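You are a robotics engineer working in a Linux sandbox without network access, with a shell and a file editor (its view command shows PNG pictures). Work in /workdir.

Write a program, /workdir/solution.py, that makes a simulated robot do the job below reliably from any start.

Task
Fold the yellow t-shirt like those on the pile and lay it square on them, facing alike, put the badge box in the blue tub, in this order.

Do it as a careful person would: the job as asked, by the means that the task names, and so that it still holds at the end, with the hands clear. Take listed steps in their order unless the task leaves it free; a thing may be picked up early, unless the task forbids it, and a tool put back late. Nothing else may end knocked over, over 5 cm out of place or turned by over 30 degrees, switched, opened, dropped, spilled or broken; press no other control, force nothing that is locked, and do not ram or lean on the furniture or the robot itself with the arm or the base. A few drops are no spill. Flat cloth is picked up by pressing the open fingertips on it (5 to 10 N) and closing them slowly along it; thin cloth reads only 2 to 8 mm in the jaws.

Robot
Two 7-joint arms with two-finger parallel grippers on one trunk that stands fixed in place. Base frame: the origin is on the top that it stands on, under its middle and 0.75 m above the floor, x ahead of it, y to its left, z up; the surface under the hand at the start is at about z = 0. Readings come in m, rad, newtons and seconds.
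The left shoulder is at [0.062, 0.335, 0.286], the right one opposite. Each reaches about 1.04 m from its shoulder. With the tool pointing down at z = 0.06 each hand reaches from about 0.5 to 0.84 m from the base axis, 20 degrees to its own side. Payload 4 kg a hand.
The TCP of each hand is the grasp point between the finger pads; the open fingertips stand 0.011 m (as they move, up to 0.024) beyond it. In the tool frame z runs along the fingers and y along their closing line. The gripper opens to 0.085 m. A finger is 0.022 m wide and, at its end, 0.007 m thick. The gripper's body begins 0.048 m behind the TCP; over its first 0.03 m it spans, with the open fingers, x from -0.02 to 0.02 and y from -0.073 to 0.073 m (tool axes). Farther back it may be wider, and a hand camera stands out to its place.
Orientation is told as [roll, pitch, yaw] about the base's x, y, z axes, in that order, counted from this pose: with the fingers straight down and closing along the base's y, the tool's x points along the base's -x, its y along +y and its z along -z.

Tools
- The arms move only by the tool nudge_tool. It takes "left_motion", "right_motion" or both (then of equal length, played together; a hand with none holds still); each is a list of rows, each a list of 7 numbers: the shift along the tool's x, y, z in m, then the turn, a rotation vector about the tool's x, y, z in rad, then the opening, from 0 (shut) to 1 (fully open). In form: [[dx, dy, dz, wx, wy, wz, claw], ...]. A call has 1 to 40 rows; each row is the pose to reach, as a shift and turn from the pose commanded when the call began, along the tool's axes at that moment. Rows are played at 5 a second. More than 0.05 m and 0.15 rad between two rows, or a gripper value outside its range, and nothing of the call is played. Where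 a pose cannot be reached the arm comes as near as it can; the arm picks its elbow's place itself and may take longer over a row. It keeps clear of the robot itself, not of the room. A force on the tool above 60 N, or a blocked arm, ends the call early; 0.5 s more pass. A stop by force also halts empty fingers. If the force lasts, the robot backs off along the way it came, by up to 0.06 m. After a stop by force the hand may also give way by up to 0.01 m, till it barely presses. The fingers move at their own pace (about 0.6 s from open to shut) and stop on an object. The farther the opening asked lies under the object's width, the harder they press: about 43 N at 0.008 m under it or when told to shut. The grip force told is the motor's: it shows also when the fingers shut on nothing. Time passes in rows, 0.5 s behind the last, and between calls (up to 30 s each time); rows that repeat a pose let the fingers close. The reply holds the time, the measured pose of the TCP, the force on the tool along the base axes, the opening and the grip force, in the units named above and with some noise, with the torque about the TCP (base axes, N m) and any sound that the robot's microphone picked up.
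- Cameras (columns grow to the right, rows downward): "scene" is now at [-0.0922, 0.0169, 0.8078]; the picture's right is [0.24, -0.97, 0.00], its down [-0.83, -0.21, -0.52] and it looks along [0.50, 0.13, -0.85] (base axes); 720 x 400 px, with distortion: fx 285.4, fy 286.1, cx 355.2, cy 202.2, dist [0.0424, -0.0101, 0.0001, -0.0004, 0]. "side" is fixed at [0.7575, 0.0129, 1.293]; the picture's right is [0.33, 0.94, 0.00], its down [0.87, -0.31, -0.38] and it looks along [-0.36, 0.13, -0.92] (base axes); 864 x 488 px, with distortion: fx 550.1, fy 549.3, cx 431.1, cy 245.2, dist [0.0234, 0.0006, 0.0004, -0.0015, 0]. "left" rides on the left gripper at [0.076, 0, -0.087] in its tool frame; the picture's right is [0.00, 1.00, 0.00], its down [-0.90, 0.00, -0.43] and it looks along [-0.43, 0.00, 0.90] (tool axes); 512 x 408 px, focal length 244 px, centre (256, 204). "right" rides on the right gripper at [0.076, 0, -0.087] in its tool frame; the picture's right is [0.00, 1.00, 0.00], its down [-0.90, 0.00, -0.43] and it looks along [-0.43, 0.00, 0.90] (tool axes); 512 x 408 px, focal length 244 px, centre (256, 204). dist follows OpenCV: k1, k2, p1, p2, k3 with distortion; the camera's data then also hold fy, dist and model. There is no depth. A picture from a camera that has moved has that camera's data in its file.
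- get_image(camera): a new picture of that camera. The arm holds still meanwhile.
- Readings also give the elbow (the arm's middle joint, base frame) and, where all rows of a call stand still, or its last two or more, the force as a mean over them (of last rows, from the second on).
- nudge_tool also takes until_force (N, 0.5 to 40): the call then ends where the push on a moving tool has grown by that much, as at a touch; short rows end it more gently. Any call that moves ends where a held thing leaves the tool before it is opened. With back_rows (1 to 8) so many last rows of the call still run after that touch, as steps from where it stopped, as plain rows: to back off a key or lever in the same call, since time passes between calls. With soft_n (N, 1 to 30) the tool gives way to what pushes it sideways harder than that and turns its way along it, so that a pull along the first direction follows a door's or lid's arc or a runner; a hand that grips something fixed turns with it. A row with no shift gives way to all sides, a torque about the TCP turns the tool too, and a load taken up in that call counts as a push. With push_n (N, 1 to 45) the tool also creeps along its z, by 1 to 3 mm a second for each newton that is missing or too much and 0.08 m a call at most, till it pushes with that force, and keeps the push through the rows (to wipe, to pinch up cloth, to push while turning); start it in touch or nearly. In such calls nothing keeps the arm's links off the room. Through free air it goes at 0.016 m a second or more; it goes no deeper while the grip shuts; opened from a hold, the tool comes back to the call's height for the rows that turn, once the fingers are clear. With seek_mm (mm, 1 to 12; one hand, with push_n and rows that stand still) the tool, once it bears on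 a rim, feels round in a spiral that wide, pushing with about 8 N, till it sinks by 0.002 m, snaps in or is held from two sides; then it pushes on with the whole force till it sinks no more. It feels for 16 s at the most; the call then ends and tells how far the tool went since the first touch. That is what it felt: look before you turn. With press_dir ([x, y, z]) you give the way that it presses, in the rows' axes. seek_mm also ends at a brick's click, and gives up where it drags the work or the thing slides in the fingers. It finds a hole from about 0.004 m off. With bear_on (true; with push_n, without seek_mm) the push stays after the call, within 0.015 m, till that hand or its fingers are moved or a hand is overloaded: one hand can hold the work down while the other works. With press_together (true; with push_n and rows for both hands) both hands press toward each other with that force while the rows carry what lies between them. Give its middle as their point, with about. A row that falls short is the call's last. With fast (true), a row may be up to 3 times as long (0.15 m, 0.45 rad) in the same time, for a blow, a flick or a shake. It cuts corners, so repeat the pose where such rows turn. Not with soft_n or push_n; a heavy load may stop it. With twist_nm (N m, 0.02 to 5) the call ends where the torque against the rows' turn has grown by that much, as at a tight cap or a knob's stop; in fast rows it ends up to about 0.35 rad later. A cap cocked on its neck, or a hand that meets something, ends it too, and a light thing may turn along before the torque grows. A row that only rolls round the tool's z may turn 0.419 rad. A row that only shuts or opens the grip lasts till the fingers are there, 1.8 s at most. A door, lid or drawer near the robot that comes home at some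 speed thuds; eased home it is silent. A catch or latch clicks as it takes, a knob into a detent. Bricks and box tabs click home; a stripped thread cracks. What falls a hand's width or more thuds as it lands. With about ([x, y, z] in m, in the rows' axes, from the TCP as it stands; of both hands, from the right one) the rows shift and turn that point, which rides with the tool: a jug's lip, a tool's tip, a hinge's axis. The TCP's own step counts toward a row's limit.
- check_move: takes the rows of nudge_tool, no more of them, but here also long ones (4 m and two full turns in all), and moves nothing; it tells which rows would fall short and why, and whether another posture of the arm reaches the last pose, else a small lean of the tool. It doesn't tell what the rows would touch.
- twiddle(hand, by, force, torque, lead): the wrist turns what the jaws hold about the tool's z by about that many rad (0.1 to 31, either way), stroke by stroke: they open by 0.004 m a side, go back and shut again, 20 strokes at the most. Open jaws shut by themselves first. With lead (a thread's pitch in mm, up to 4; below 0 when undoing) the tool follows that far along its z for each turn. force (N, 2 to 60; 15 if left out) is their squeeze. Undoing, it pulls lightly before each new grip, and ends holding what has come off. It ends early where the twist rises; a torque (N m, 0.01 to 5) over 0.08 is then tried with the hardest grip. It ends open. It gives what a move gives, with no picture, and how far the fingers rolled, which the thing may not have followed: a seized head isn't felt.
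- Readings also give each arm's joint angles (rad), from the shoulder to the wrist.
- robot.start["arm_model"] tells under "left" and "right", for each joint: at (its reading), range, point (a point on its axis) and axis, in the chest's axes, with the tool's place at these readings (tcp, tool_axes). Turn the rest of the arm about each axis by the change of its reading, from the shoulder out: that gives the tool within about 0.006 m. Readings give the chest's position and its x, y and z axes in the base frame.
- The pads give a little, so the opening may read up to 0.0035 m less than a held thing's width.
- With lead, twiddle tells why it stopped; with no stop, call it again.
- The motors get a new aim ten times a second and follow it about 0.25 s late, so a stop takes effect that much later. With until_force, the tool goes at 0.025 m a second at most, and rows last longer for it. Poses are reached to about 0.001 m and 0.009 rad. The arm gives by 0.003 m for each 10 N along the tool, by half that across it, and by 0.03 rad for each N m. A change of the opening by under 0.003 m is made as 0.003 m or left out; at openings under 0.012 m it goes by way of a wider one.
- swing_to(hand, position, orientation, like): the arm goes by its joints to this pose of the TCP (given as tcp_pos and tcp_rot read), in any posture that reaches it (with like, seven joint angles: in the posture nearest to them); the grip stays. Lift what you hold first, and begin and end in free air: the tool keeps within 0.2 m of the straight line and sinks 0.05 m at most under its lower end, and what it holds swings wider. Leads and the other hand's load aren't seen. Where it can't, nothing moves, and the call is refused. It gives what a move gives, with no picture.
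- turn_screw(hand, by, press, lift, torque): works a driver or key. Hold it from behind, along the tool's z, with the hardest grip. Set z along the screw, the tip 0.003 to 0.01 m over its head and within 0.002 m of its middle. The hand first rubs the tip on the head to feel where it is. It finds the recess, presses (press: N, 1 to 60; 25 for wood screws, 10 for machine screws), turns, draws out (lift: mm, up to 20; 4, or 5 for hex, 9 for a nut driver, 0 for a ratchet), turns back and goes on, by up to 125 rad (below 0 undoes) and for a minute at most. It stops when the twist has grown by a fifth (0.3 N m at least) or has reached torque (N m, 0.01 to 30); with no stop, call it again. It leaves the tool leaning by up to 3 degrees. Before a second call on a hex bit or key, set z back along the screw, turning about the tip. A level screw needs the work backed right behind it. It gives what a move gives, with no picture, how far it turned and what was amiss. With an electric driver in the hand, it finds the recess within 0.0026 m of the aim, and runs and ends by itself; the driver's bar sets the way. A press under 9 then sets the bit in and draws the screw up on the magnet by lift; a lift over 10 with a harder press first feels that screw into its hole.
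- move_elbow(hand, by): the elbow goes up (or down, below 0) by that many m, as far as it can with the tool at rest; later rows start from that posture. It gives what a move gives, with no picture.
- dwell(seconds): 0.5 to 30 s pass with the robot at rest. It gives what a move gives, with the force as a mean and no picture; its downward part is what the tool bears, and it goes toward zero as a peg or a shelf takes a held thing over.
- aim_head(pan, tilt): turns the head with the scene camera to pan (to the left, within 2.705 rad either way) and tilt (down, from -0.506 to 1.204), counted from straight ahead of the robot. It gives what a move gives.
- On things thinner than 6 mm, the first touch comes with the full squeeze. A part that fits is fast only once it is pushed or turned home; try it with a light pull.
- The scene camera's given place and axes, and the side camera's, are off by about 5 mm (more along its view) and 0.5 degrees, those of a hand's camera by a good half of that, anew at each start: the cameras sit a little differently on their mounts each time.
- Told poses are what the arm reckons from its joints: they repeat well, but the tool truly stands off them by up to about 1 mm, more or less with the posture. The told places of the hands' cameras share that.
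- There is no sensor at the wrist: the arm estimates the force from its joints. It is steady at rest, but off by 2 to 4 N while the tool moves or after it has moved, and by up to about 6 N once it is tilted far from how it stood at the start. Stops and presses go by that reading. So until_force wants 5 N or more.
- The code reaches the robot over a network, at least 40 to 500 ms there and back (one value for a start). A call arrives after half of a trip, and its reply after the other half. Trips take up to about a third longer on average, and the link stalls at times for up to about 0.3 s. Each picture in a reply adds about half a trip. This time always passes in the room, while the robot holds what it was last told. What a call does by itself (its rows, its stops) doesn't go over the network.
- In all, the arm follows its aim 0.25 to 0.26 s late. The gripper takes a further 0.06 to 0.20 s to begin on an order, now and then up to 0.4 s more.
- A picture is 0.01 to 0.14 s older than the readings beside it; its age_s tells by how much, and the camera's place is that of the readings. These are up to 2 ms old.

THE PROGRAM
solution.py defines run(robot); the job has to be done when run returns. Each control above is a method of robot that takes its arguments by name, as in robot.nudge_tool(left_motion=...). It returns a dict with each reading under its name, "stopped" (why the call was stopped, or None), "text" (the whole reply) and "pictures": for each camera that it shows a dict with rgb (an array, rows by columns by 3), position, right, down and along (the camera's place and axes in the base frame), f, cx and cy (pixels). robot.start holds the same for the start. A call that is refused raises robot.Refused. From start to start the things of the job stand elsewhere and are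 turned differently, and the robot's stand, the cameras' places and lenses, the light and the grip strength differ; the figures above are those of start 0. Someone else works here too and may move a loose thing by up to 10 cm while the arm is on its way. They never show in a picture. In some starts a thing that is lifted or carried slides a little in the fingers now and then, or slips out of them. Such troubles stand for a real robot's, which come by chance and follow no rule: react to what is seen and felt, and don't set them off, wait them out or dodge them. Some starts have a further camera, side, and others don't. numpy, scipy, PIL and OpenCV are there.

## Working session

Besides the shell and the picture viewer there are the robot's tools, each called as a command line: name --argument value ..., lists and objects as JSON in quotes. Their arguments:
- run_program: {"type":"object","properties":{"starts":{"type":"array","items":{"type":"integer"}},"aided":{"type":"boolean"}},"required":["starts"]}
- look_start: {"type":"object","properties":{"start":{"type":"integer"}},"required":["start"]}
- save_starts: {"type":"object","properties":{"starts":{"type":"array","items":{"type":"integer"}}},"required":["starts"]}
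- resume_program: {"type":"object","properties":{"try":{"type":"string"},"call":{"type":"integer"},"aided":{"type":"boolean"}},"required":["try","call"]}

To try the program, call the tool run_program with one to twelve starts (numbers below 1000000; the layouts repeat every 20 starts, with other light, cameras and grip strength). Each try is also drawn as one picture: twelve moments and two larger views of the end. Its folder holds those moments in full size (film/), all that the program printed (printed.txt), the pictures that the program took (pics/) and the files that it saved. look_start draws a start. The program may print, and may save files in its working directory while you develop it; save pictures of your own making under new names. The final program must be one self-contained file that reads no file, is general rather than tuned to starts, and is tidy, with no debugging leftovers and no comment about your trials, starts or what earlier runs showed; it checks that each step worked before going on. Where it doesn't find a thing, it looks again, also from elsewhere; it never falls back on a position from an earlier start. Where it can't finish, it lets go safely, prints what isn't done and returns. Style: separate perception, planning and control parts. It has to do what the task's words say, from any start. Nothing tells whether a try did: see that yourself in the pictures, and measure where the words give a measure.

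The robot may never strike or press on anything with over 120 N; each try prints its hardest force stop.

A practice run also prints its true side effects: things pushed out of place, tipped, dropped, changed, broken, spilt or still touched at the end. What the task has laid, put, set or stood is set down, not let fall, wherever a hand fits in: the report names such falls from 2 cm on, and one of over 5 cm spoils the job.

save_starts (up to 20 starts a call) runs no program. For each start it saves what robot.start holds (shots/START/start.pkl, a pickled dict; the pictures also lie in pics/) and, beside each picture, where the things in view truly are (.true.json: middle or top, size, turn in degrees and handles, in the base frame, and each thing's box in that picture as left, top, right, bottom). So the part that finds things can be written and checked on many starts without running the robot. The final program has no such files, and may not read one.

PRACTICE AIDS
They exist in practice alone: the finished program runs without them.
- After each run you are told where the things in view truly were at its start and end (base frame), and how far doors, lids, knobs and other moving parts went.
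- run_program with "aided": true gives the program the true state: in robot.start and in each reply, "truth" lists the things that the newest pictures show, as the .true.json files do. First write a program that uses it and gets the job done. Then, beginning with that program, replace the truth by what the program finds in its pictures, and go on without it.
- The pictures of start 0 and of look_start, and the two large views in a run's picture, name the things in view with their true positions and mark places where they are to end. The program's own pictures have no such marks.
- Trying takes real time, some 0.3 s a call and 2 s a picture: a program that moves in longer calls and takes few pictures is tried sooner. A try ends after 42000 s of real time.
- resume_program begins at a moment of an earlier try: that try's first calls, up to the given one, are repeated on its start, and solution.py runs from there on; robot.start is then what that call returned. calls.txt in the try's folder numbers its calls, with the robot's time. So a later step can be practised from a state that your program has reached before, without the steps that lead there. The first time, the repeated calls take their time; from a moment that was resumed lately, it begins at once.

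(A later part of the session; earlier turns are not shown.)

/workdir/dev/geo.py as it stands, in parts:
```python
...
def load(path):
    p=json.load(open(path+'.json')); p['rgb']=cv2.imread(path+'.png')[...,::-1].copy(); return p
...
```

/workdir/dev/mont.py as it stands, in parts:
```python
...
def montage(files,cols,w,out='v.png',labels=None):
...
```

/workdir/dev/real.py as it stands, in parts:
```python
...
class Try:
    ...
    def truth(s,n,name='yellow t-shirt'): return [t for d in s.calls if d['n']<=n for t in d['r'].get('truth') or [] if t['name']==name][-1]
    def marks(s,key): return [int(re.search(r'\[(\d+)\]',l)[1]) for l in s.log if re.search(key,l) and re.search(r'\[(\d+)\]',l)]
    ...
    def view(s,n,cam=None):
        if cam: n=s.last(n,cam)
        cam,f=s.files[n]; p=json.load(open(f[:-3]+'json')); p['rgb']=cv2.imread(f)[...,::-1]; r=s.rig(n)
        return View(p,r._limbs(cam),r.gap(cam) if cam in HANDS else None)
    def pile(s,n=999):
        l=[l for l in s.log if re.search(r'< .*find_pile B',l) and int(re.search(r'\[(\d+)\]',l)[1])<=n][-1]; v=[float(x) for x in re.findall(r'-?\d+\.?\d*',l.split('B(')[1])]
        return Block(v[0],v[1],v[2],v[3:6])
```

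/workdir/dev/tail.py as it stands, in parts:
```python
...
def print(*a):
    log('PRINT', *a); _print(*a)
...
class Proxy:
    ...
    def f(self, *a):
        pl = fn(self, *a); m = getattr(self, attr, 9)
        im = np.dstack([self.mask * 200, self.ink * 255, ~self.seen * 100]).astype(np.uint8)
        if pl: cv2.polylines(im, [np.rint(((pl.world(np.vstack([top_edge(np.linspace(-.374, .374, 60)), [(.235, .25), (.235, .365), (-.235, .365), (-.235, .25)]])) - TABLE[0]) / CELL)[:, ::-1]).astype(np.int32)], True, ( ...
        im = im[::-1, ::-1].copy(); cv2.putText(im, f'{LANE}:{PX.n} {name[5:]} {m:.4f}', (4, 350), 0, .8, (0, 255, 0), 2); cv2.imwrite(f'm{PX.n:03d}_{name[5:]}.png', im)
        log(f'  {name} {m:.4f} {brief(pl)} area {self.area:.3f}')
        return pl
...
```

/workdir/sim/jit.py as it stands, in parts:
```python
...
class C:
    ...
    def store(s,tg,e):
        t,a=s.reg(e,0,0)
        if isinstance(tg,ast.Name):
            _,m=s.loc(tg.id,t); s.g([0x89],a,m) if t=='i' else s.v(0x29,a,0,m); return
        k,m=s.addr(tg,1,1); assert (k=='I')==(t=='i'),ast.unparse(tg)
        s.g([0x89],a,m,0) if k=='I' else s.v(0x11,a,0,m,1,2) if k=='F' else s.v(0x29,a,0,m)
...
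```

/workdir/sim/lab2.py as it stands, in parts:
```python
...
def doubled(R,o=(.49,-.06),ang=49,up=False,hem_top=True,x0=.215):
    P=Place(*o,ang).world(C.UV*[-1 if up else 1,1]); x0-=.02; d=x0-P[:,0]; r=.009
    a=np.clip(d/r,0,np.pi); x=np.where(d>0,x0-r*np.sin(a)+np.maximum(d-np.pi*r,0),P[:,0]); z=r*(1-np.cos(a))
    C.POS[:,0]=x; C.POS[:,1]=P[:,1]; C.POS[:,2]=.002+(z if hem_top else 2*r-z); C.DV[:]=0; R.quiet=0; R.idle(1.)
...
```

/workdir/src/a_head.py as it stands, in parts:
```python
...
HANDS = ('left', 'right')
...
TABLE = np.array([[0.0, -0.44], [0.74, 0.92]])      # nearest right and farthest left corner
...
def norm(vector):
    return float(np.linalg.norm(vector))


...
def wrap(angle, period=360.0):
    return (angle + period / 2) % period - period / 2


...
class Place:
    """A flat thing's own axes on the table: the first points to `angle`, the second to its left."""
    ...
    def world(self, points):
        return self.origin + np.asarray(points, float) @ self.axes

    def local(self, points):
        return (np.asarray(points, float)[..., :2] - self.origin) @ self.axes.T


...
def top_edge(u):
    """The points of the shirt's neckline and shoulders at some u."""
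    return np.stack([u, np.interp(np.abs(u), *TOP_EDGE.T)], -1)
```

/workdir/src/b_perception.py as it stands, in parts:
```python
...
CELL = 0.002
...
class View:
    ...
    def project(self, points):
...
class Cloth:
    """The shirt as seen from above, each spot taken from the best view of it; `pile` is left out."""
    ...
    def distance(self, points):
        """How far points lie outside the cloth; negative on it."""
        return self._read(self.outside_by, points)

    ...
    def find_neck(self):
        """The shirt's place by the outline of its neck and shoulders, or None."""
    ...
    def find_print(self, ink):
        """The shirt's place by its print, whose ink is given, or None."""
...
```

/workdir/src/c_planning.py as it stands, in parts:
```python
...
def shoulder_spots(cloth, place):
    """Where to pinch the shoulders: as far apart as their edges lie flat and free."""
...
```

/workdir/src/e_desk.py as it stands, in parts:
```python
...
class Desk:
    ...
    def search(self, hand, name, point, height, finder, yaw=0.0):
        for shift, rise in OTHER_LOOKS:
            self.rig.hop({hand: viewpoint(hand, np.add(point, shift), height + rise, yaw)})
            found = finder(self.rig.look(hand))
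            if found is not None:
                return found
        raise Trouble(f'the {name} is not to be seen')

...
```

View /workdir/sim/v.png

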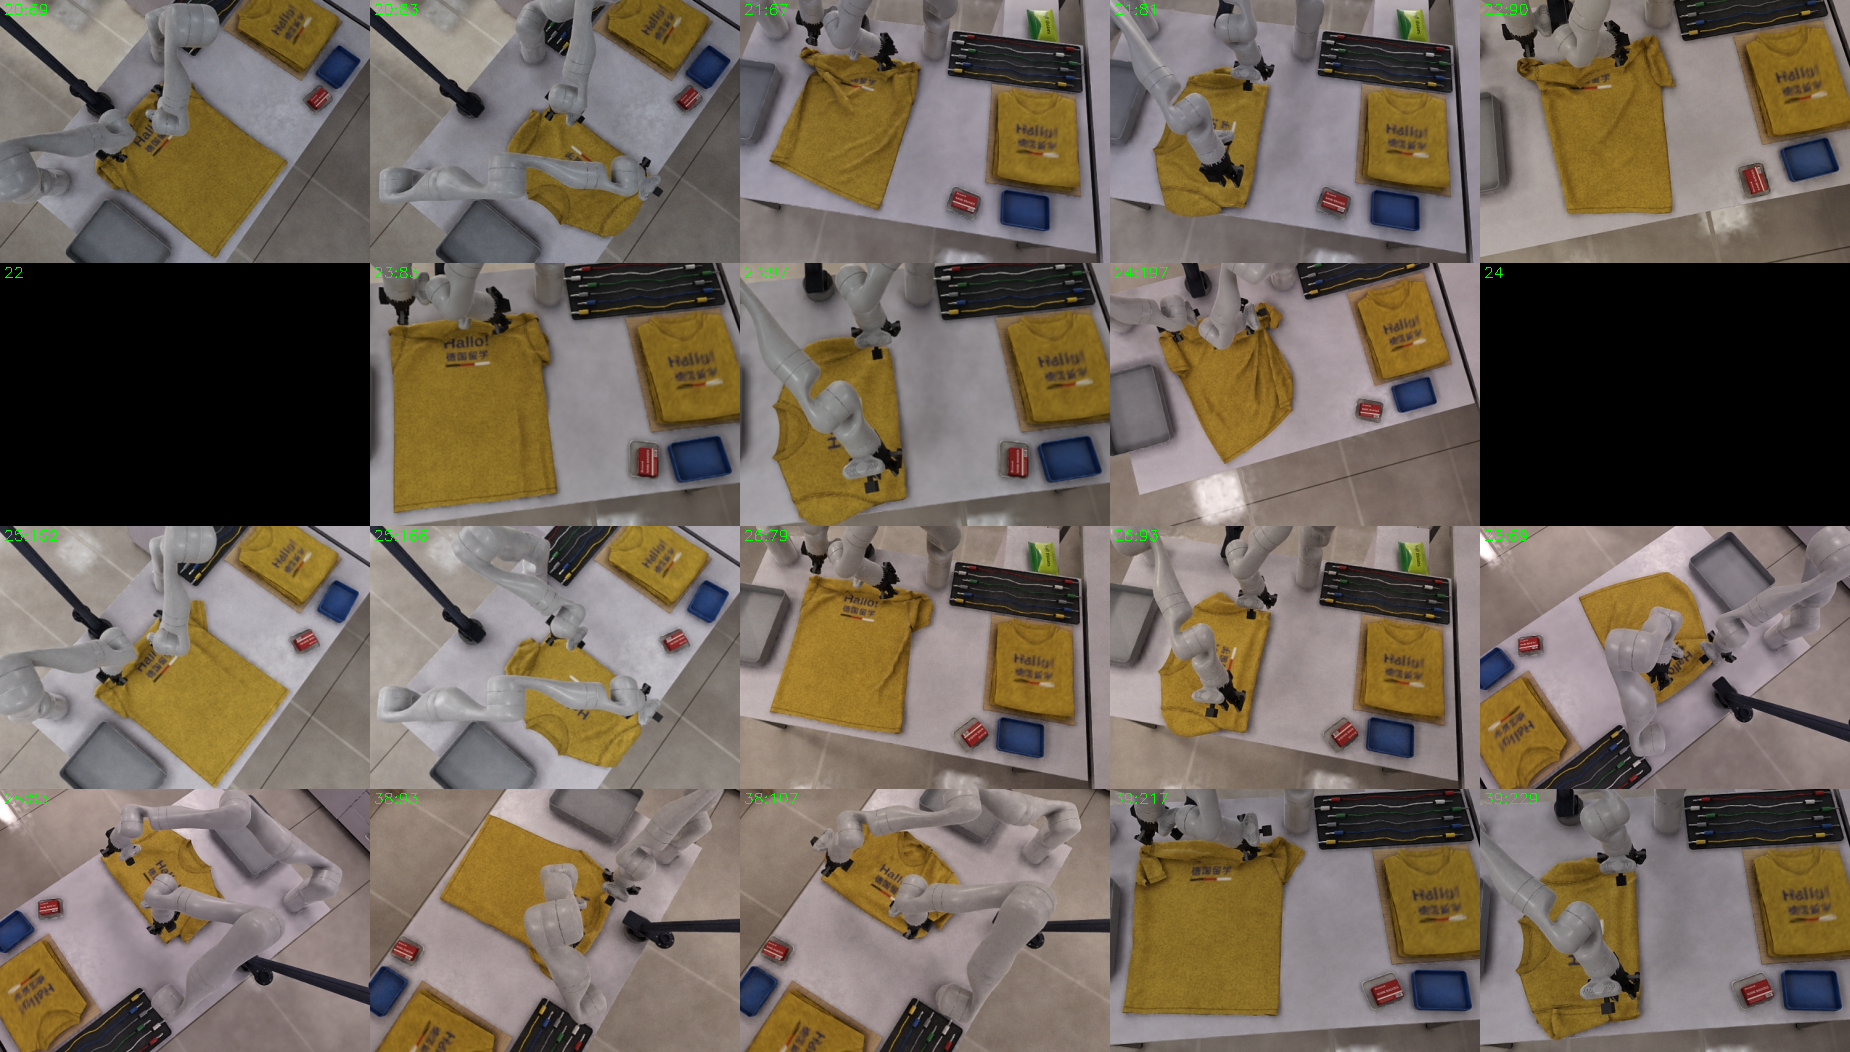

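```bash
cd /workdir/dev; cat > an19.py <<'E'
"""doubled states: neck misfit, shoulder spots, diameter ends against truth, what the spread gave"""
from real import *
def neck_fit(c):
    import scipy.optimize as so
    res=[]; ls=globals()['least_squares']
    def spy(*a,**k):
        r=ls(*a,**k); res.append(r); return r
    globals()['least_squares']=spy; p=c.find_neck(); globals()['least_squares']=ls
    b=min(res,key=lambda f:f.cost); return p,norm(b.fun)/np.sqrt(27),Place(*Place(*b.x).world(-top_edge(0.0)),wrap(b.x[2]))
import pickle; store={}
for run in sys.argv[1:]:
  for d in sorted(glob.glob(f'/workdir/keep/{run}_start*'),key=lambda d:int(d.split('start')[1])):
    lane=int(d.split('start')[1]); T=Try(run,lane); ink=np.load(T.dir+'/ink.npy')
    for n in T.marks(r'< .*take_corners None'):
        ks=[k for k,(c,f) in T.files.items() if k>n and c=='right']
        if not ks or min(ks)+1 not in T.files: continue
        k=min(ks)+1; t=T.truth(k); views=[T.view(k,c) for c in('left','right','scene')]; c=Cloth(views,T.pile(k))
        p,m,q=neck_fit(c); pr=c.find_print(ink)
        hull=cv2.convexHull(c.points[c.mask].astype(np.float32))[:,0]; D=np.linalg.norm(hull[:,None]-hull,axis=-1); i,j=np.unravel_index(D.argmax(),D.shape); ends=sorted([hull[i],hull[j]],key=lambda e:-e[1])
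        P=np.array(t['own_corners']+[t['neck']])[:,:2]
        e=' '.join(f"{'0123N'[np.linalg.norm(P-x,axis=1).argmin()]}:{np.linalg.norm(P-x,axis=1).min():.2f}" for x in ends)
        nx=[l for l in T.log if 'find_hem' in l and k<int(re.search(r'\[(\d+)\]',l)[1])<k+20]
        fold=q.local([(0.21,0.5),(0.21,-0.2)])
        print(run,lane,n,f'area {c.area:.3f} dia {D.max():.3f}',e,np.round(ends,2).tolist(),'PRINT' if pr else '     ',f'neck {m:.4f} err {norm(q.world(top_edge(0.))-P[4]):.2f} x {q.origin[0]:.2f} a {q.angle:.0f}',q.local(shoulder_spots(c,q))[:,0] if m<.008 else '',nx[0].split('find_hem')[1] if nx else '')
        store[run,lane,n]=(c,t,ink,T.pile(k))
pickle.dump({k:(v[0].__dict__,v[1],v[2]) for k,v in store.items()},open('/tmp/doubled.pkl','wb'))
E
python3 an19.py 014 015 016 017
```

```text
Traceback (most recent call last):
  File "/workdir/dev/an19.py", line 18, in <module>
    p,m,q=neck_fit(c); pr=c.find_print(ink)
          ~~~~~~~~^^^
  File "/workdir/dev/an19.py", line 9, in neck_fit
    b=min(res,key=lambda f:f.cost); return p,norm(b.fun)/np.sqrt(27),Place(*Place(*b.x).world(-top_edge(0.0)),wrap(b.x[2]))
ValueError: min() iterable argument is empty
```

```bash
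cd /workdir/dev; cat > an20.py <<'E'
"""an20.py RUN:lane:n ... pictures at call n (hand + scene) with true corners"""
from real import *
ims=[];labs=[]
for spec in sys.argv[1:]:
    run,lane,n=spec.split(':'); T=Try(run,int(lane)); n=int(n)
    k=max(c for c,(cam,f) in T.files.items() if c<=n and cam in HANDS); t=T.truth(k)
    print(spec,np.array(t['own_corners']+[t['neck']]).round(3).tolist())
    row=[]
    for v in (T.view(k),T.view(k,'scene')):
        im=np.uint8(np.clip(v.rgb*1.2,0,255))[...,::-1].copy()
        for i,p in enumerate(t['own_corners']+[t['neck']]):
            a,b=v.project(np.array(p)); cv2.putText(im,'0123N'[i],(int(a)-5,int(b)+5),0,.6,(255,0,0),2)
        row.append(im[::-1,::-1][:400] if v.on_hand else im[:,200:520])
    ims.append(np.hstack(row)); labs.append(spec)
mont.montage(ims,3,620,labels=labs)
E
cd ..; sed -n '/SQUARE \[117/,/PUT DOWN/p' keep/017_start21/log.txt | grep -E "^[<>]|^        [lr]" | cut -c1-150 | tail -n 62; cd dev;  python3 an20.py 017:25:47 017:25:53 017:25:62 017:21:140 017:21:150 017:21:162
```

```text
        r [0.237 0.323 0.07 ] F[ 0.5 -0.4  4.4] w=0.0455 g=0.9 q[ 1.2  1.1 -0.2  0.8  0.2  1.3 -1.3]
        r [0.238 0.324 0.072] F[0.5 0.3 8.3] w=0.0073 g=4.1 q[ 1.2  1.1 -0.2  0.8  0.2  1.3 -1.3]
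< [122] t=262.3 pinch None
< [124] t=262.3 pick_up_by_collar right
> [124] hang_up
        r [ 0.587 -0.099  0.961] F[-2.2 -1.7 -1.8] w=0.0035 g=36.7 q[-0.   0.2 -0.1  0.6 -1.   0.9  0.7]
> [125] slide_board
> [125] find_pile
        l [0.378 0.444 0.423] F[ 0.6 -1.1 -0.5] w=0.0851 g=0.0 q[-0.3  0.1  0.   1.4  0.   1.7 -1.2]
< [127] t=270.5 find_pile B([0.38  0.417] 2 [0.362 0.285 0.043])
        l [0.381 0.222 0.09 ] F[0.1 0.7 0.8] w=0.0851 g=0.1 q[ 0.   0.5 -0.4  2.1  0.3  0.6  0.9]
        l [0.381 0.222 0.011] F[ 0.5  0.2 -0.5] w=0.0851 g=0.1 q[ 0.2  0.7 -0.2  2.2  0.4  0.3  0.8]
        l [0.38  0.55  0.193] F[0.1 0.5 0.6] w=0.0851 g=0.0 q[-1.1  0.4 -0.7  1.9  0.3  1.   1.9]
> [130] find_pile
        l [0.367 0.741 0.424] F[-0.9  0.2 -1.2] w=0.0851 g=0.3 q[-0.9  0.5  0.1  0.8 -0.1  1.8 -0.6]
< [132] t=286.2 find_pile B([0.382 0.729] 1 [0.363 0.283 0.043])
< [132] t=286.2 slide_board None
        l [0.505 0.303 0.352] F[-0.4  2.7 -0.8] w=0.0851 g=0.1 q[-0.6  0.6  0.1  2.  -1.3  1.7 -0.5]
< [133] t=290.8 turn_level None
< [133] t=290.8 hang_up None
> [133] take_corners
> [133] take_tip
> [133] find_tip
< [135] t=290.8 hanging_tip [ 0.649 -0.079  0.316]
< [137] t=290.8 hanging_tip [ 0.649 -0.079  0.316]
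< [137] t=290.8 find_tip [ 0.649 -0.079  0.316]
        l [ 0.647 -0.076  0.315] F[-0.2  1.9 -1.9] w=0.0046 g=8.6 q[ 0.1  0.8 -0.2  1.8 -2.1  1.1 -0.4]
< [138] t=298.4 take_tip None
> [138] hand_over
        l [0.584 0.096 0.966] F[-0.2  3.4 -1.6] w=0.0038 g=6.8 q[ 0.1  0.2  0.1  0.6 -1.   0.9  0.7]
        r [ 0.588 -0.067  0.361] F[-2.  -0.6  0.1] w=0.0035 g=35.7 q[-0.3  0.6 -0.3  2.  -1.9  1.2 -0.4]
        r [ 0.516 -0.098  0.261] F[-1.1 -0.7  0.3] w=0.0851 g=0.1 q[-0.4  0.8 -0.3  2.3 -1.8  1.4 -0. ]
< [140] t=306.5 hand_over None
> [140] take_tip
> [140] find_tip
< [142] t=306.5 hanging_tip [0.64  0.113 0.257]
< [144] t=306.5 hanging_tip [0.65  0.104 0.253]
< [144] t=306.5 find_tip [0.645 0.108 0.255]
        r [0.643 0.105 0.255] F[-1.5 -1.4  1.3] w=0.0 g=27.8 q[ 0.1  1.  -0.4  1.7 -2.2  1.  -0.2]
        r [ 0.518 -0.096  0.254] F[-1.3 -1.3  0.4] w=0.0851 g=0.1 q[-0.3  0.9 -0.3  2.2 -1.8  1.4  0. ]
> [146] find_tip
< [148] t=311.5 hanging_tip [0.648 0.122 0.261]
< [150] t=311.5 hanging_tip [0.649 0.121 0.261]
< [150] t=311.5 find_tip [0.648 0.122 0.261]
        r [0.646 0.119 0.261] F[-1.2 -0.8  0.2] w=0.0 g=0.0 q[ 0.1  1.  -0.4  1.7 -2.2  1.  -0.2]
        r [ 0.518 -0.095  0.261] F[-0.9 -1.1 -0.8] w=0.0851 g=0.0 q[-0.3  0.8 -0.3  2.2 -1.8  1.4 -0. ]
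> [152] find_tip
< [154] t=320.8 hanging_tip [0.653 0.111 0.259]
< [156] t=320.8 hanging_tip [0.651 0.108 0.258]
< [156] t=320.8 find_tip [0.652 0.109 0.259]
        r [0.65  0.106 0.259] F[-1.4  0.3  0.8] w=0.0 g=30.8 q[ 0.1  1.  -0.4  1.7 -2.2  1.  -0.2]
        r [ 0.517 -0.095  0.258] F[-1.  -0.6 -0.2] w=0.0851 g=0.2 q[-0.3  0.8 -0.2  2.2 -1.8  1.4 -0. ]
> [158] find_tip
< [160] t=326.9 hanging_tip [0.633 0.096 0.27 ]
< [162] t=326.9 hanging_tip [0.638 0.098 0.271]
< [162] t=326.9 find_tip [0.635 0.097 0.271]
        r [0.633 0.094 0.271] F[-1.9 -0.9  0.2] w=0.0 g=30.7 q[ 0.1  0.9 -0.4  1.8 -2.2  1.1 -0.2]
        r [ 0.518 -0.096  0.27 ] F[-1.1 -1.1 -0.1] w=0.0851 g=0.2 q[-0.3  0.8 -0.3  2.2 -1.8  1.4 -0. ]
< [164] t=332.5 take_tip TROUBLE the end of the hanging shirt cannot be gripped
< [164] t=332.5 take_corners TROUBLE the end of the hanging shirt cannot be gripped
< [164] t=332.5 lay_doubled TROUBLE the end of the hanging shirt cannot be gripped
< [164] t=332.5 check_on_pile TROUBLE the end of the hanging shirt cannot be gripped
017:25:47 [[0.668, 0.109, 0.54], [0.613, 0.108, 0.981], [0.501, 0.102, 0.449], [0.527, 0.027, 0.211], [0.547, 0.188, 0.302]]
017:25:53 [[0.674, 0.124, 0.542], [0.613, 0.108, 0.981], [0.505, 0.093, 0.449], [0.557, 0.03, 0.207], [0.54, 0.18, 0.302]]
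017:25:62 [[0.634, -0.12, 0.432], [0.489, 0.06, 0.175], [0.633, -0.123, 0.375], [0.635, -0.111, 0.984], [0.573, -0.143, 0.742]]
017:21:140 [[0.706, -0.109, 0.36], [0.647, -0.061, 0.282], [0.541, -0.1, 0.54], [0.623, -0.125, 0.737], [0.62, -0.102, 0.904]]
017:21:150 [[0.611, 0.116, 0.582], [0.608, 0.079, 0.987], [0.571, 0.016, 0.411], [0.68, 0.09, 0.214], [0.594, 0.091, 0.276]]
017:21:162 [[0.61, 0.117, 0.581], [0.608, 0.079, 0.987], [0.572, 0.018, 0.411], [0.68, 0.093, 0.213], [0.595, 0.098, 0.275]]
```

View /workdir/sim/v.png

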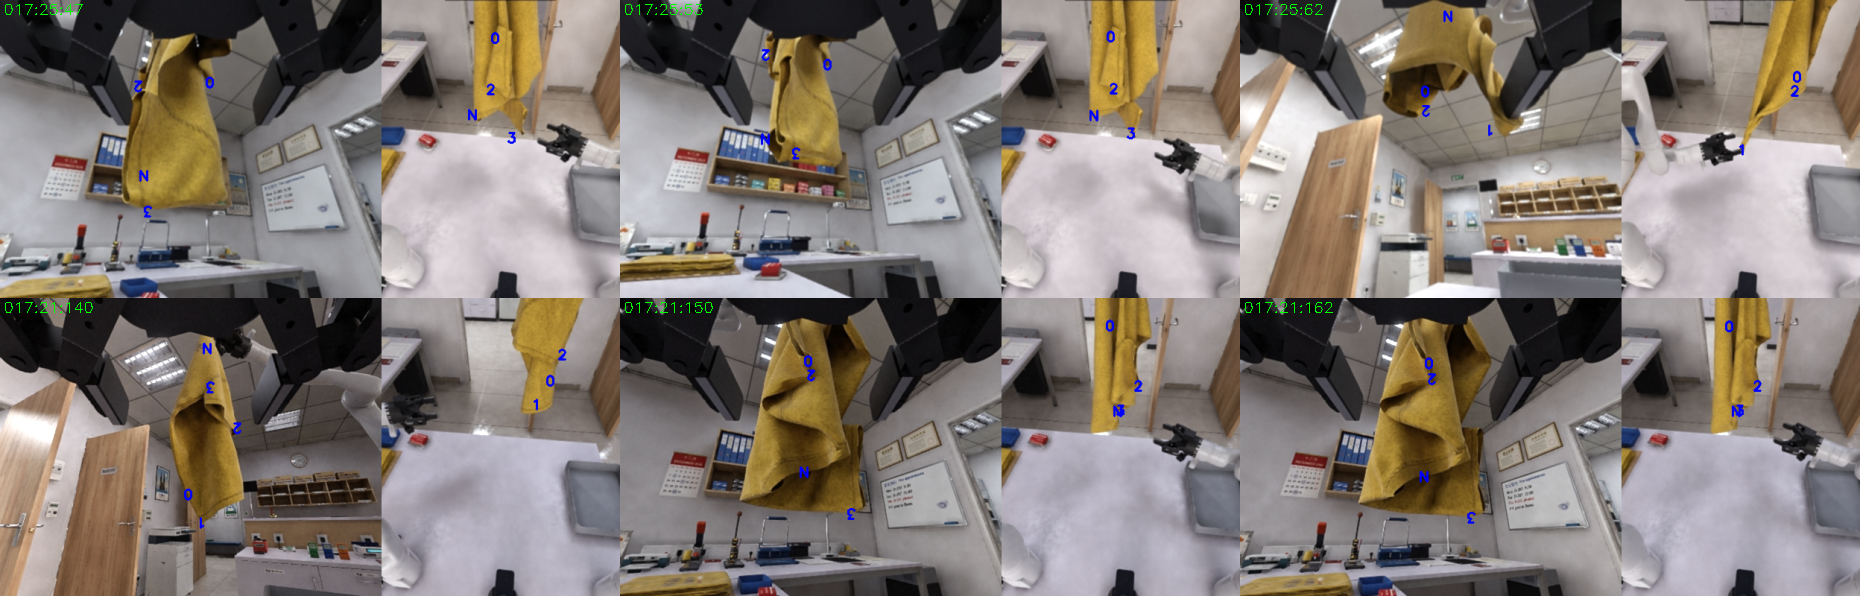

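```bash
cd /workdir/dev; sed -i 's/        p,m,q=neck_fit(c); pr=/        if not c.area: continue\n        p,m,q=neck_fit(c); pr=/' an19.py; python3 an19.py 015 016 017
```

```text
Traceback (most recent call last):
  File "/workdir/dev/an19.py", line 19, in <module>
    p,m,q=neck_fit(c); pr=c.find_print(ink)
          ~~~~~~~~^^^
  File "/workdir/dev/an19.py", line 9, in neck_fit
    b=min(res,key=lambda f:f.cost); return p,norm(b.fun)/np.sqrt(27),Place(*Place(*b.x).world(-top_edge(0.0)),wrap(b.x[2]))
ValueError: min() iterable argument is empty
```

```bash
cd /workdir/dev; sed -i "s/globals()\['least_squares'\]/Cloth.find_neck.__globals__['least_squares']/g" an19.py; python3 an19.py 015 016 017
```

```text
015 0 55 area 0.197 dia 0.741 1:0.01 3:0.04 [[0.20999999344348907, 0.5099999904632568], [0.3499999940395355, -0.2199999988079071]]       neck 0.0035 err 0.00 x 0.52 a 56 [ 0.19 -0.12]  P([0.024 0.084] -92)
015 0 104 area 0.157 dia 0.772 1:0.01 3:0.04 [[0.1899999976158142, 0.5299999713897705], [0.20000000298023224, -0.23999999463558197]]       neck 0.0066 err 0.27 x 0.47 a 53 [ 0.11 -0.15] 
015 0 154 area 0.215 dia 0.777 3:0.01 1:0.01 [[0.18000000715255737, 0.550000011920929], [0.20999999344348907, -0.23000000417232513]] PRINT neck 0.0013 err 0.01 x 0.49 a 132 [ 0.19 -0.19] 
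015 0 185 area 0.138 dia 0.766 2:0.01 0:0.01 [[0.28999999165534973, 0.5199999809265137], [0.20000000298023224, -0.23999999463558197]]       neck 0.0066 err 0.49 x 0.42 a 35 [ 0.11 -0.11] 
015 0 215 area 0.235 dia 0.779 3:0.02 1:0.01 [[0.23000000417232513, 0.550000011920929], [0.1899999976158142, -0.23000000417232513]] PRINT neck 0.0015 err 0.01 x 0.55 a 131 [ 0.19 -0.19] 
015 0 252 area 0.127 dia 0.769 2:0.03 0:0.01 [[0.25, 0.550000011920929], [0.20999999344348907, -0.2199999988079071]]       neck 0.0062 err 0.13 x 0.16 a -89 [ 0.11 -0.19] 
015 0 288 area 0.201 dia 0.790 3:0.01 1:0.01 [[0.3499999940395355, 0.5299999713897705], [0.20000000298023224, -0.25]]       neck 0.0065 err 0.16 x 0.53 a 121 [ 0.185 -0.12 ] 
015 0 326 area 0.199 dia 0.779 3:0.02 1:0.01 [[0.23999999463558197, 0.5299999713897705], [0.1899999976158142, -0.25]]       neck 0.0019 err 0.01 x 0.45 a 134 [ 0.19 -0.19]  P([-0.006 -0.048] -77)
015 0 374 area 0.167 dia 0.781 2:0.00 0:0.01 [[0.4000000059604645, 0.5], [0.23000000417232513, -0.25999999046325684]]       neck 0.0065 err 0.30 x 0.22 a -95 [ 0.11 -0.11] 
015 0 404 area 0.185 dia 0.794 0:0.02 2:0.01 [[0.17000000178813934, 0.550000011920929], [0.2199999988079071, -0.23999999463558197]] PRINT neck 0.0046 err 0.13 x 0.49 a 57 [ 0.11 -0.14] 
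015 0 435 area 0.208 dia 0.758 1:0.01 3:0.16 [[0.23999999463558197, 0.550000011920929], [0.1899999976158142, -0.20999999344348907]]       neck 0.0057 err 0.28 x 0.56 a 57 [ 0.11 -0.14] 
015 0 463 area 0.166 dia 0.806 0:0.01 2:0.02 [[0.20999999344348907, 0.550000011920929], [0.23000000417232513, -0.25999999046325684]] PRINT neck 0.0022 err 0.00 x 0.37 a 37 [ 0.19 -0.11] 
015 0 494 area 0.204 dia 0.771 1:0.02 3:0.01 [[0.17000000178813934, 0.5299999713897705], [0.25, -0.23000000417232513]]       neck 0.0015 err 0.00 x 0.46 a 45 [ 0.19  -0.185] 
015 1 55 area 0.209 dia 0.780 1:0.03 3:0.00 [[0.18000000715255737, 0.550000011920929], [0.23999999463558197, -0.23000000417232513]]       neck 0.0012 err 0.00 x 0.50 a 51 [ 0.19 -0.19]  P([0.034 0.059] -92)
015 1 110 area 0.180 dia 0.779 1:0.02 3:0.02 [[0.1899999976158142, 0.5299999713897705], [0.3100000023841858, -0.23999999463558197]]       neck 0.0056 err 0.15 x 0.54 a 60 [ 0.19 -0.19] 
015 1 140 area 0.217 dia 0.799 2:0.03 0:0.00 [[0.18000000715255737, 0.550000011920929], [0.2199999988079071, -0.25]]       neck 0.0011 err 0.01 x 0.53 a 128 [ 0.19 -0.19]  P([0.02  0.045] -89)
015 2 53 area 0.204 dia 0.784 1:0.00 3:0.00 [[0.20999999344348907, 0.550000011920929], [0.23999999463558197, -0.23999999463558197]]       neck 0.0013 err 0.00 x 0.50 a 52 [ 0.19 -0.19]  P([0.029 0.081] -91)
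015 3 65 area 0.150 dia 0.772 1:0.01 3:0.01 [[0.18000000715255737, 0.5199999809265137], [0.23000000417232513, -0.25]]       neck 0.0065 err 0.60 x 0.30 a 138 [ 0.115 -0.11 ] 
015 3 97 area 0.191 dia 0.750 1:0.01 3:0.07 [[0.20000000298023224, 0.5299999713897705], [0.20999999344348907, -0.2199999988079071]]       neck 0.0021 err 0.01 x 0.39 a 35 [ 0.19 -0.19]  P([0.013 0.129] -98)
015 4 53 area 0.200 dia 0.785 1:0.00 3:0.01 [[0.1899999976158142, 0.5400000214576721], [0.2199999988079071, -0.23999999463558197]]       neck 0.0013 err 0.00 x 0.49 a 49 [ 0.19 -0.19]  P([0.033 0.068] -93)
015 11 67 area 0.211 dia 0.790 1:0.02 3:0.02 [[0.18000000715255737, 0.550000011920929], [0.23000000417232513, -0.23999999463558197]]       neck 0.0013 err 0.00 x 0.53 a 53 [ 0.19 -0.19]  P([0.018 0.064] -91)
016 5 51 area 0.203 dia 0.768 1:0.00 3:0.03 [[0.2199999988079071, 0.5400000214576721], [0.23000000417232513, -0.23000000417232513]]       neck 0.0015 err 0.00 x 0.48 a 48 [ 0.19 -0.19]  P([0.031 0.047] -91)
016 6 65 area 0.212 dia 0.790 1:0.01 3:0.02 [[0.1899999976158142, 0.550000011920929], [0.20999999344348907, -0.23999999463558197]]       neck 0.0017 err 0.01 x 0.50 a 51 [ 0.19 -0.19]  P([0.035 0.068] -91)
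016 7 69 area 0.155 dia 0.765 1:0.00 3:0.03 [[0.23999999463558197, 0.550000011920929], [0.20999999344348907, -0.20999999344348907]]       neck 0.0064 err 0.51 x 0.46 a 128 [ 0.11 -0.12] 
016 7 99 area 0.183 dia 0.756 1:0.01 3:0.04 [[0.20000000298023224, 0.5299999713897705], [0.1899999976158142, -0.2199999988079071]]       neck 0.0022 err 0.00 x 0.38 a 38 [ 0.19  -0.125]  P([0.033 0.12 ] -96)
016 8 71 area 0.168 dia 0.784 0:0.00 2:0.00 [[0.18000000715255737, 0.550000011920929], [0.23999999463558197, -0.23999999463558197]]       neck 0.0064 err 0.29 x 0.44 a 59 [ 0.135 -0.15 ] 
016 8 119 area 0.189 dia 0.760 0:0.01 N:0.07 [[0.23000000417232513, 0.550000011920929], [0.23999999463558197, -0.20999999344348907]]       neck 0.0068 err 0.58 x 0.17 a -87 [ 0.11 -0.11] 
016 9 51 area 0.193 dia 0.785 1:0.01 3:0.00 [[0.18000000715255737, 0.550000011920929], [0.23999999463558197, -0.23000000417232513]]       neck 0.0015 err 0.00 x 0.41 a 43 [ 0.19 -0.15]  None
016 9 99 area 0.204 dia 0.756 3:0.03 1:0.01 [[0.33000001311302185, 0.5199999809265137], [0.17000000178813934, -0.2199999988079071]] PRINT neck 0.0021 err 0.01 x 0.48 a 134 [ 0.12 -0.19] 
016 9 132 area 0.171 dia 0.775 2:0.09 0:0.00 [[0.12999999523162842, 0.550000011920929], [0.20000000298023224, -0.2199999988079071]]       neck 0.0017 err 0.01 x 0.39 a 135 [ 0.15 -0.19] 
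016 10 65 area 0.210 dia 0.784 1:0.02 3:0.01 [[0.17000000178813934, 0.550000011920929], [0.23000000417232513, -0.23000000417232513]]       neck 0.0021 err 0.01 x 0.52 a 53 [ 0.19 -0.19]  P([0.031 0.073] -88)
016 12 61 area 0.069 dia 0.442 2:0.02 1:0.07 [[0.6000000238418579, 0.07999999821186066], [0.1599999964237213, 0.07000000029802322]]       neck 0.0049 err 0.25 x 0.20 a -59 [ 0.11 -0.11] 
016 12 100 area 0.220 dia 0.787 1:0.02 3:0.01 [[0.18000000715255737, 0.550000011920929], [0.2199999988079071, -0.23999999463558197]]       neck 0.0011 err 0.00 x 0.55 a 52 [ 0.19 -0.19]  P([0.026 0.053] -89)
016 13 77 area 0.184 dia 0.780 3:0.01 1:0.01 [[0.23000000417232513, 0.5400000214576721], [0.18000000715255737, -0.23000000417232513]] PRINT neck 0.0050 err 0.01 x 0.46 a 136 [ 0.125 -0.13 ] 
016 13 120 area 0.168 dia 0.786 2:0.10 0:0.01 [[0.14000000059604645, 0.550000011920929], [0.25, -0.23000000417232513]]       neck 0.0049 err 0.01 x 0.36 a 139 [ 0.11 -0.19] 
016 14 51 area 0.218 dia 0.745 1:0.05 3:0.01 [[0.23000000417232513, 0.5199999809265137], [0.1599999964237213, -0.2199999988079071]]       neck 0.0022 err 0.01 x 0.52 a 52 [ 0.19 -0.19]  P([0.017 0.068] -88)
016 15 53 area 0.210 dia 0.774 1:0.01 3:0.00 [[0.20000000298023224, 0.5400000214576721], [0.1899999976158142, -0.23000000417232513]]       neck 0.0012 err 0.00 x 0.52 a 54 [ 0.19 -0.19]  P([0.023 0.077] -89)
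016 16 57 area 0.208 dia 0.787 1:0.01 3:0.01 [[0.2199999988079071, 0.5299999713897705], [0.1899999976158142, -0.25]]       neck 0.0016 err 0.01 x 0.48 a 50 [ 0.19 -0.19]  P([0.036 0.08 ] -93)
016 17 65 area 0.213 dia 0.780 1:0.02 3:0.02 [[0.23000000417232513, 0.550000011920929], [0.20000000298023224, -0.23000000417232513]]       neck 0.0015 err 0.00 x 0.52 a 53 [ 0.19 -0.19]  P([0.027 0.059] -90)
017 20 53 area 0.191 dia 0.749 1:0.00 3:0.01 [[0.23000000417232513, 0.5299999713897705], [0.1899999976158142, -0.2199999988079071]]       neck 0.0014 err 0.01 x 0.47 a 47 [ 0.19 -0.19]  P([0.025 0.075] -92)
017 20 178 area 0.222 dia 0.751 1:0.02 3:0.02 [[0.1899999976158142, 0.5], [0.23000000417232513, -0.25]]       neck 0.0014 err 0.01 x 0.51 a 49 [ 0.19 -0.19]  P([0.023 0.071] -90)
017 21 51 area 0.193 dia 0.778 1:0.01 3:0.03 [[0.20000000298023224, 0.5400000214576721], [0.2199999988079071, -0.23000000417232513]]       neck 0.0017 err 0.00 x 0.43 a 45 [ 0.19  -0.175]  P([0.009 0.199] -105)
017 21 194 area 0.252 dia 0.787 3:0.01 1:0.00 [[0.20000000298023224, 0.550000011920929], [0.23999999463558197, -0.23000000417232513]] PRINT neck 0.0015 err 0.00 x 0.53 a 138 [ 0.19 -0.19] 
017 22 74 area 0.197 dia 0.770 1:0.00 3:0.01 [[0.18000000715255737, 0.5299999713897705], [0.23999999463558197, -0.23999999463558197]]       neck 0.0019 err 0.00 x 0.43 a 43 [ 0.19  -0.155]  None
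017 22 121 area 0.187 dia 0.778 1:0.01 3:0.01 [[0.1899999976158142, 0.550000011920929], [0.3700000047683716, -0.20000000298023224]]       neck 0.0064 err 0.14 x 0.49 a 52 [ 0.19 -0.11] 
017 22 153 area 0.228 dia 0.792 0:0.01 2:0.01 [[0.1899999976158142, 0.550000011920929], [0.2199999988079071, -0.23999999463558197]] PRINT neck 0.0017 err 0.00 x 0.56 a 54 [ 0.19 -0.19] 
017 22 190 area 0.208 dia 0.786 1:0.02 3:0.01 [[0.20000000298023224, 0.550000011920929], [0.46000000834465027, -0.1899999976158142]]       neck 0.0063 err 0.22 x 0.19 a -83 [ 0.11 -0.11] 
017 22 220 area 0.200 dia 0.764 0:0.01 N:0.06 [[0.23999999463558197, 0.550000011920929], [0.1899999976158142, -0.20999999344348907]]       neck 0.0070 err 0.08 x 0.17 a -89 [ 0.11 -0.11] 
017 23 67 area 0.206 dia 0.762 1:0.01 3:0.01 [[0.20999999344348907, 0.5400000214576721], [0.23000000417232513, -0.2199999988079071]]       neck 0.0014 err 0.00 x 0.49 a 52 [ 0.19 -0.19]  P([0.029 0.063] -91)
017 24 53 area 0.192 dia 0.790 1:0.01 3:0.02 [[0.23000000417232513, 0.550000011920929], [0.3400000035762787, -0.23000000417232513]]       neck 0.0061 err 0.15 x 0.46 a 61 [ 0.115 -0.11 ] 
017 24 105 area 0.182 dia 0.755 1:0.00 3:0.08 [[0.20999999344348907, 0.5400000214576721], [0.17000000178813934, -0.20999999344348907]]       neck 0.0036 err 0.00 x 0.32 a 34 [ 0.19  -0.145] 
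017 24 153 area 0.143 dia 0.728 N:0.04 1:0.03 [[0.2199999988079071, 0.5099999904632568], [0.20999999344348907, -0.2199999988079071]]       neck 0.0048 err 0.15 x 0.35 a 141 [ 0.11 -0.19] 
017 24 181 area 0.187 dia 0.752 2:0.02 0:0.05 [[0.20999999344348907, 0.5400000214576721], [0.2199999988079071, -0.20999999344348907]]       neck 0.0026 err 0.00 x 0.45 a 143 [ 0.18 -0.19]  None
017 25 136 area 0.198 dia 0.782 1:0.03 3:0.00 [[0.17000000178813934, 0.550000011920929], [0.2199999988079071, -0.23000000417232513]]       neck 0.0012 err 0.00 x 0.48 a 49 [ 0.19 -0.19]  P([0.03  0.082] -92)
017 26 63 area 0.212 dia 0.779 1:0.02 3:0.00 [[0.1899999976158142, 0.550000011920929], [0.23000000417232513, -0.23000000417232513]]       neck 0.0018 err 0.00 x 0.50 a 51 [ 0.19 -0.19]  P([0.033 0.072] -90)
017 27 77 area 0.115 dia 0.765 0:0.02 2:0.03 [[0.20000000298023224, 0.5199999809265137], [0.23000000417232513, -0.23999999463558197]]       neck 0.0060 err 0.40 x 0.17 a -90 [ 0.11 -0.12] 
017 27 110 area 0.175 dia 0.758 0:0.01 N:0.08 [[0.23000000417232513, 0.5299999713897705], [0.20999999344348907, -0.2199999988079071]]       neck 0.0072 err 0.63 x 0.33 a 147 [ 0.11 -0.11] 
017 27 154 area 0.180 dia 0.756 1:0.02 3:0.01 [[0.20000000298023224, 0.550000011920929], [0.3400000035762787, -0.1899999976158142]]       neck 0.0039 err 0.01 x 0.49 a 51 [ 0.19 -0.19] 
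017 27 198 area 0.184 dia 0.778 0:0.15 N:0.02 [[0.15000000596046448, 0.550000011920929], [0.20000000298023224, -0.23000000417232513]]       neck 0.0062 err 0.69 x 0.29 a 152 [ 0.13 -0.11] 
017 28 53 area 0.194 dia 0.794 1:0.00 3:0.02 [[0.1899999976158142, 0.5400000214576721], [0.25999999046325684, -0.25]]       neck 0.0015 err 0.00 x 0.42 a 45 [ 0.19 -0.13]  P([0.01  0.259] -109)
017 31 51 area 0.189 dia 0.786 1:0.01 3:0.01 [[0.23000000417232513, 0.550000011920929], [0.2800000011920929, -0.23000000417232513]]       neck 0.0061 err 0.29 x 0.53 a 73 [ 0.11 -0.11] 
017 31 81 area 0.117 dia 0.754 0:0.04 N:0.03 [[0.23999999463558197, 0.5400000214576721], [0.23000000417232513, -0.20999999344348907]]       neck 0.0072 err 0.55 x 0.18 a -87 [ 0.11 -0.11] 
017 31 148 area 0.226 dia 0.759 1:0.03 3:0.01 [[0.23999999463558197, 0.5400000214576721], [0.20999999344348907, -0.2199999988079071]]       neck 0.0048 err 0.15 x 0.61 a 69 [ 0.135 -0.19 ] 
017 31 176 area 0.163 dia 0.761 0:0.01 2:0.03 [[0.20999999344348907, 0.5199999809265137], [0.18000000715255737, -0.23999999463558197]]       neck 0.0048 err 0.14 x 0.41 a 56 [ 0.19  -0.145] 
017 38 77 area 0.203 dia 0.776 1:0.01 3:0.02 [[0.20999999344348907, 0.550000011920929], [0.30000001192092896, -0.2199999988079071]]       neck 0.0021 err 0.01 x 0.46 a 42 [ 0.19  -0.125]  P([0.041 0.045] -85)
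017 38 161 area 0.168 dia 0.710 1:0.06 N:0.01 [[0.2199999988079071, 0.5099999904632568], [0.20999999344348907, -0.20000000298023224]] PRINT neck 0.0056 err 0.25 x 0.46 a 31 [ 0.11  -0.165] 
017 38 205 area 0.196 dia 0.778 0:0.02 2:0.03 [[0.20000000298023224, 0.550000011920929], [0.2199999988079071, -0.23000000417232513]] PRINT neck 0.0058 err 0.04 x 0.47 a 53 [ 0.115 -0.19 ] 
017 39 81 area 0.222 dia 0.797 0:0.01 2:0.00 [[0.17000000178813934, 0.550000011920929], [0.20999999344348907, -0.25]] PRINT neck 0.0020 err 0.00 x 0.53 a 53 [ 0.19 -0.19] 
017 39 132 area 0.195 dia 0.782 1:0.03 3:0.00 [[0.15000000596046448, 0.550000011920929], [0.30000001192092896, -0.20999999344348907]]       neck 0.0048 err 0.14 x 0.54 a 66 [ 0.125 -0.19 ] 
017 39 166 area 0.206 dia 0.768 3:0.01 1:0.02 [[0.2199999988079071, 0.5299999713897705], [0.20999999344348907, -0.23999999463558197]] PRINT neck 0.0014 err 0.00 x 0.55 a 123 [ 0.19 -0.19] 
017 39 201 area 0.235 dia 0.785 2:0.00 0:0.01 [[0.1899999976158142, 0.5400000214576721], [0.2199999988079071, -0.23999999463558197]]       neck 0.0023 err 0.00 x 0.54 a 133 [ 0.19 -0.19]  P([0.002 0.055] -94)
```

```bash
cd /workdir/dev; cat > an21.py <<'E'
from real import *
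import pickle
S=pickle.load(open('/tmp/doubled.pkl','rb')); ims=[];labs=[]
for key in [('017',31,148),('017',39,132),('017',27,154),('017',31,176),('015',0,55),('017',38,205),('017',24,181),('017',21,194)]:
    d,t,ink=S[key]; c=Cloth.__new__(Cloth); c.__dict__=d
    im=np.dstack([c.mask*200,c.ink*255,~c.seen*100]).astype(np.uint8)
    a,b=(np.array(t['neck'][:2])-TABLE[0])/CELL; cv2.circle(im,(int(b),int(a)),4,(0,255,255),-1)
    ims.append(im[::-1,::-1][:,130:620].copy()); labs.append(str(key))
mont.montage(ims,4,470,labels=labs)
E
python3 an21.py
```

```text
(no output)
```

View /workdir/sim/v.png

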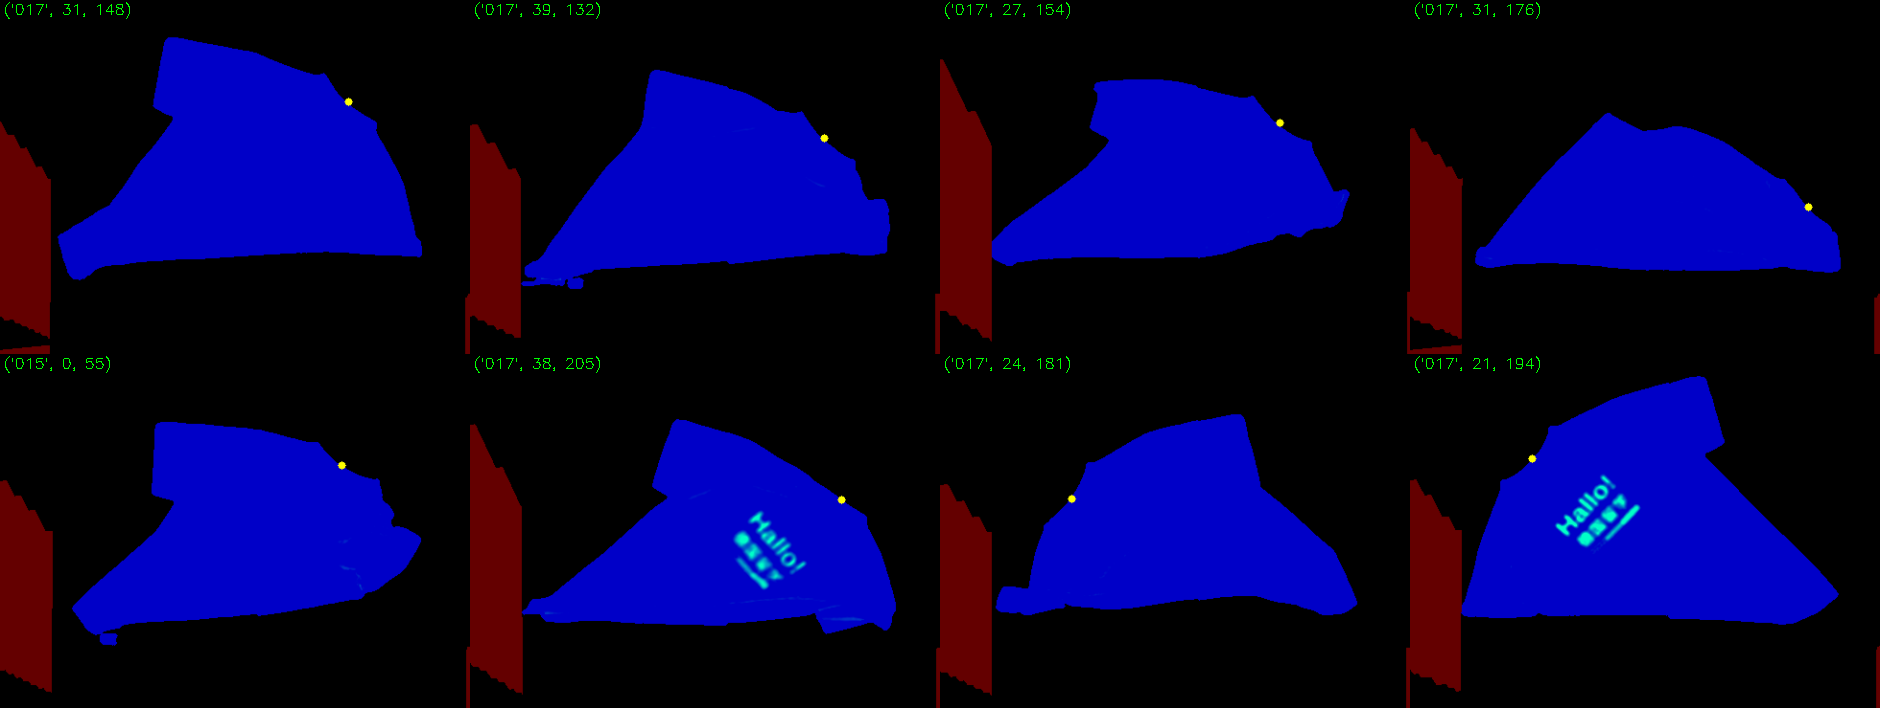

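```bash
cd /workdir/dev; cat > an22.py <<'E'
from real import *
import pickle
S=pickle.load(open('/tmp/doubled.pkl','rb'))
for key in [('017',31,148),('017',39,132),('017',27,154),('017',31,176),('015',0,55),('017',21,194),('017',39,201),('016',10,65)]:
    d,t,ink=S[key]; c=Cloth.__new__(Cloth); c.__dict__=d
    line=top_edge(np.linspace(-0.13,0.13,27))
    f=lambda p:c.distance(p[:2]+Place(0,0,p[2]).world(line-top_edge(0.)))
    b=min((least_squares(f,[*t['neck'][:2],a],x_scale=(1,1,500)) for a in (45,55,130,140)),key=lambda r:r.cost)
    print(key,b.x,t['neck'],round(norm(b.fun)/27**.5,4),(b.fun*1000).round().astype(int))
E
python3 an22.py
```

```text
('017', 31, 148) [ 0.52  -0.062 47.296] [0.527, -0.067, 0.005] 0.0055 [ 5  5  6  8  8  6 -1 -3 -4 -6 -6 -6 -6 -6 -5 -5 -4 -5 -4 -3 -2  1  5  6  7  7  8]
('017', 39, 132) [ 0.442 -0.076 48.475] [0.451, -0.079, 0.002] 0.0057 [10  7  4  4  5  3  1  1 -2 -4 -5 -5 -6 -6 -5 -5 -6 -7 -5 -4 -3  3  6  7  8 10  7]
('017', 27, 154) [ 0.472 -0.048 51.279] [0.483, -0.049, 0.002] 0.0039 [ 5  5  4  4  4  5 -3 -3 -3 -4 -3 -3 -3 -4 -4 -3 -3 -4 -3 -1  2 -2 -1  4  5  6  7]
('017', 31, 176) [ 0.304 -0.163 43.418] [0.307, -0.171, 0.002] 0.0054 [ 9  6  4  2 -3  6  5 -1 -3 -5 -4 -5 -5 -7 -6 -6 -7 -7 -4  2  5 10  9  6  4  3  0]
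('015', 0, 55) [ 0.502 -0.055 56.53 ] [0.506, -0.054, 0.002] 0.0035 [ 5  7  8  4 -1 -3 -1 -1 -2 -3 -3 -3 -3 -3 -3 -2 -3 -4 -2 -1  0  5  4  3  2  2  2]
('017', 21, 194) [  0.517   0.405 137.947] [0.52, 0.404, 0.002] 0.0015 [-2 -3 -1 -1  2 -2 -2  1  1  0  2  2  0 -1  0  1  2  0  1  2 -2  0  1 -1 -1  0 -2]
('017', 39, 201) [  0.524   0.379 132.927] [0.523, 0.378, 0.002] 0.0023 [-4 -3 -2 -3 -2  0  0  2  2  0  2  3  2  3  3  3  3  1  2  2 -1 -3 -3 -1 -3 -3 -3]
('016', 10, 65) [ 0.503 -0.035 52.745] [0.497, -0.031, 0.002] 0.0021 [-2 -2 -2 -3 -2 -4  1  3  1  2  1  2  2  2  3  3  2 -1  2  1  1 -1 -1 -3 -3 -2 -3]
```

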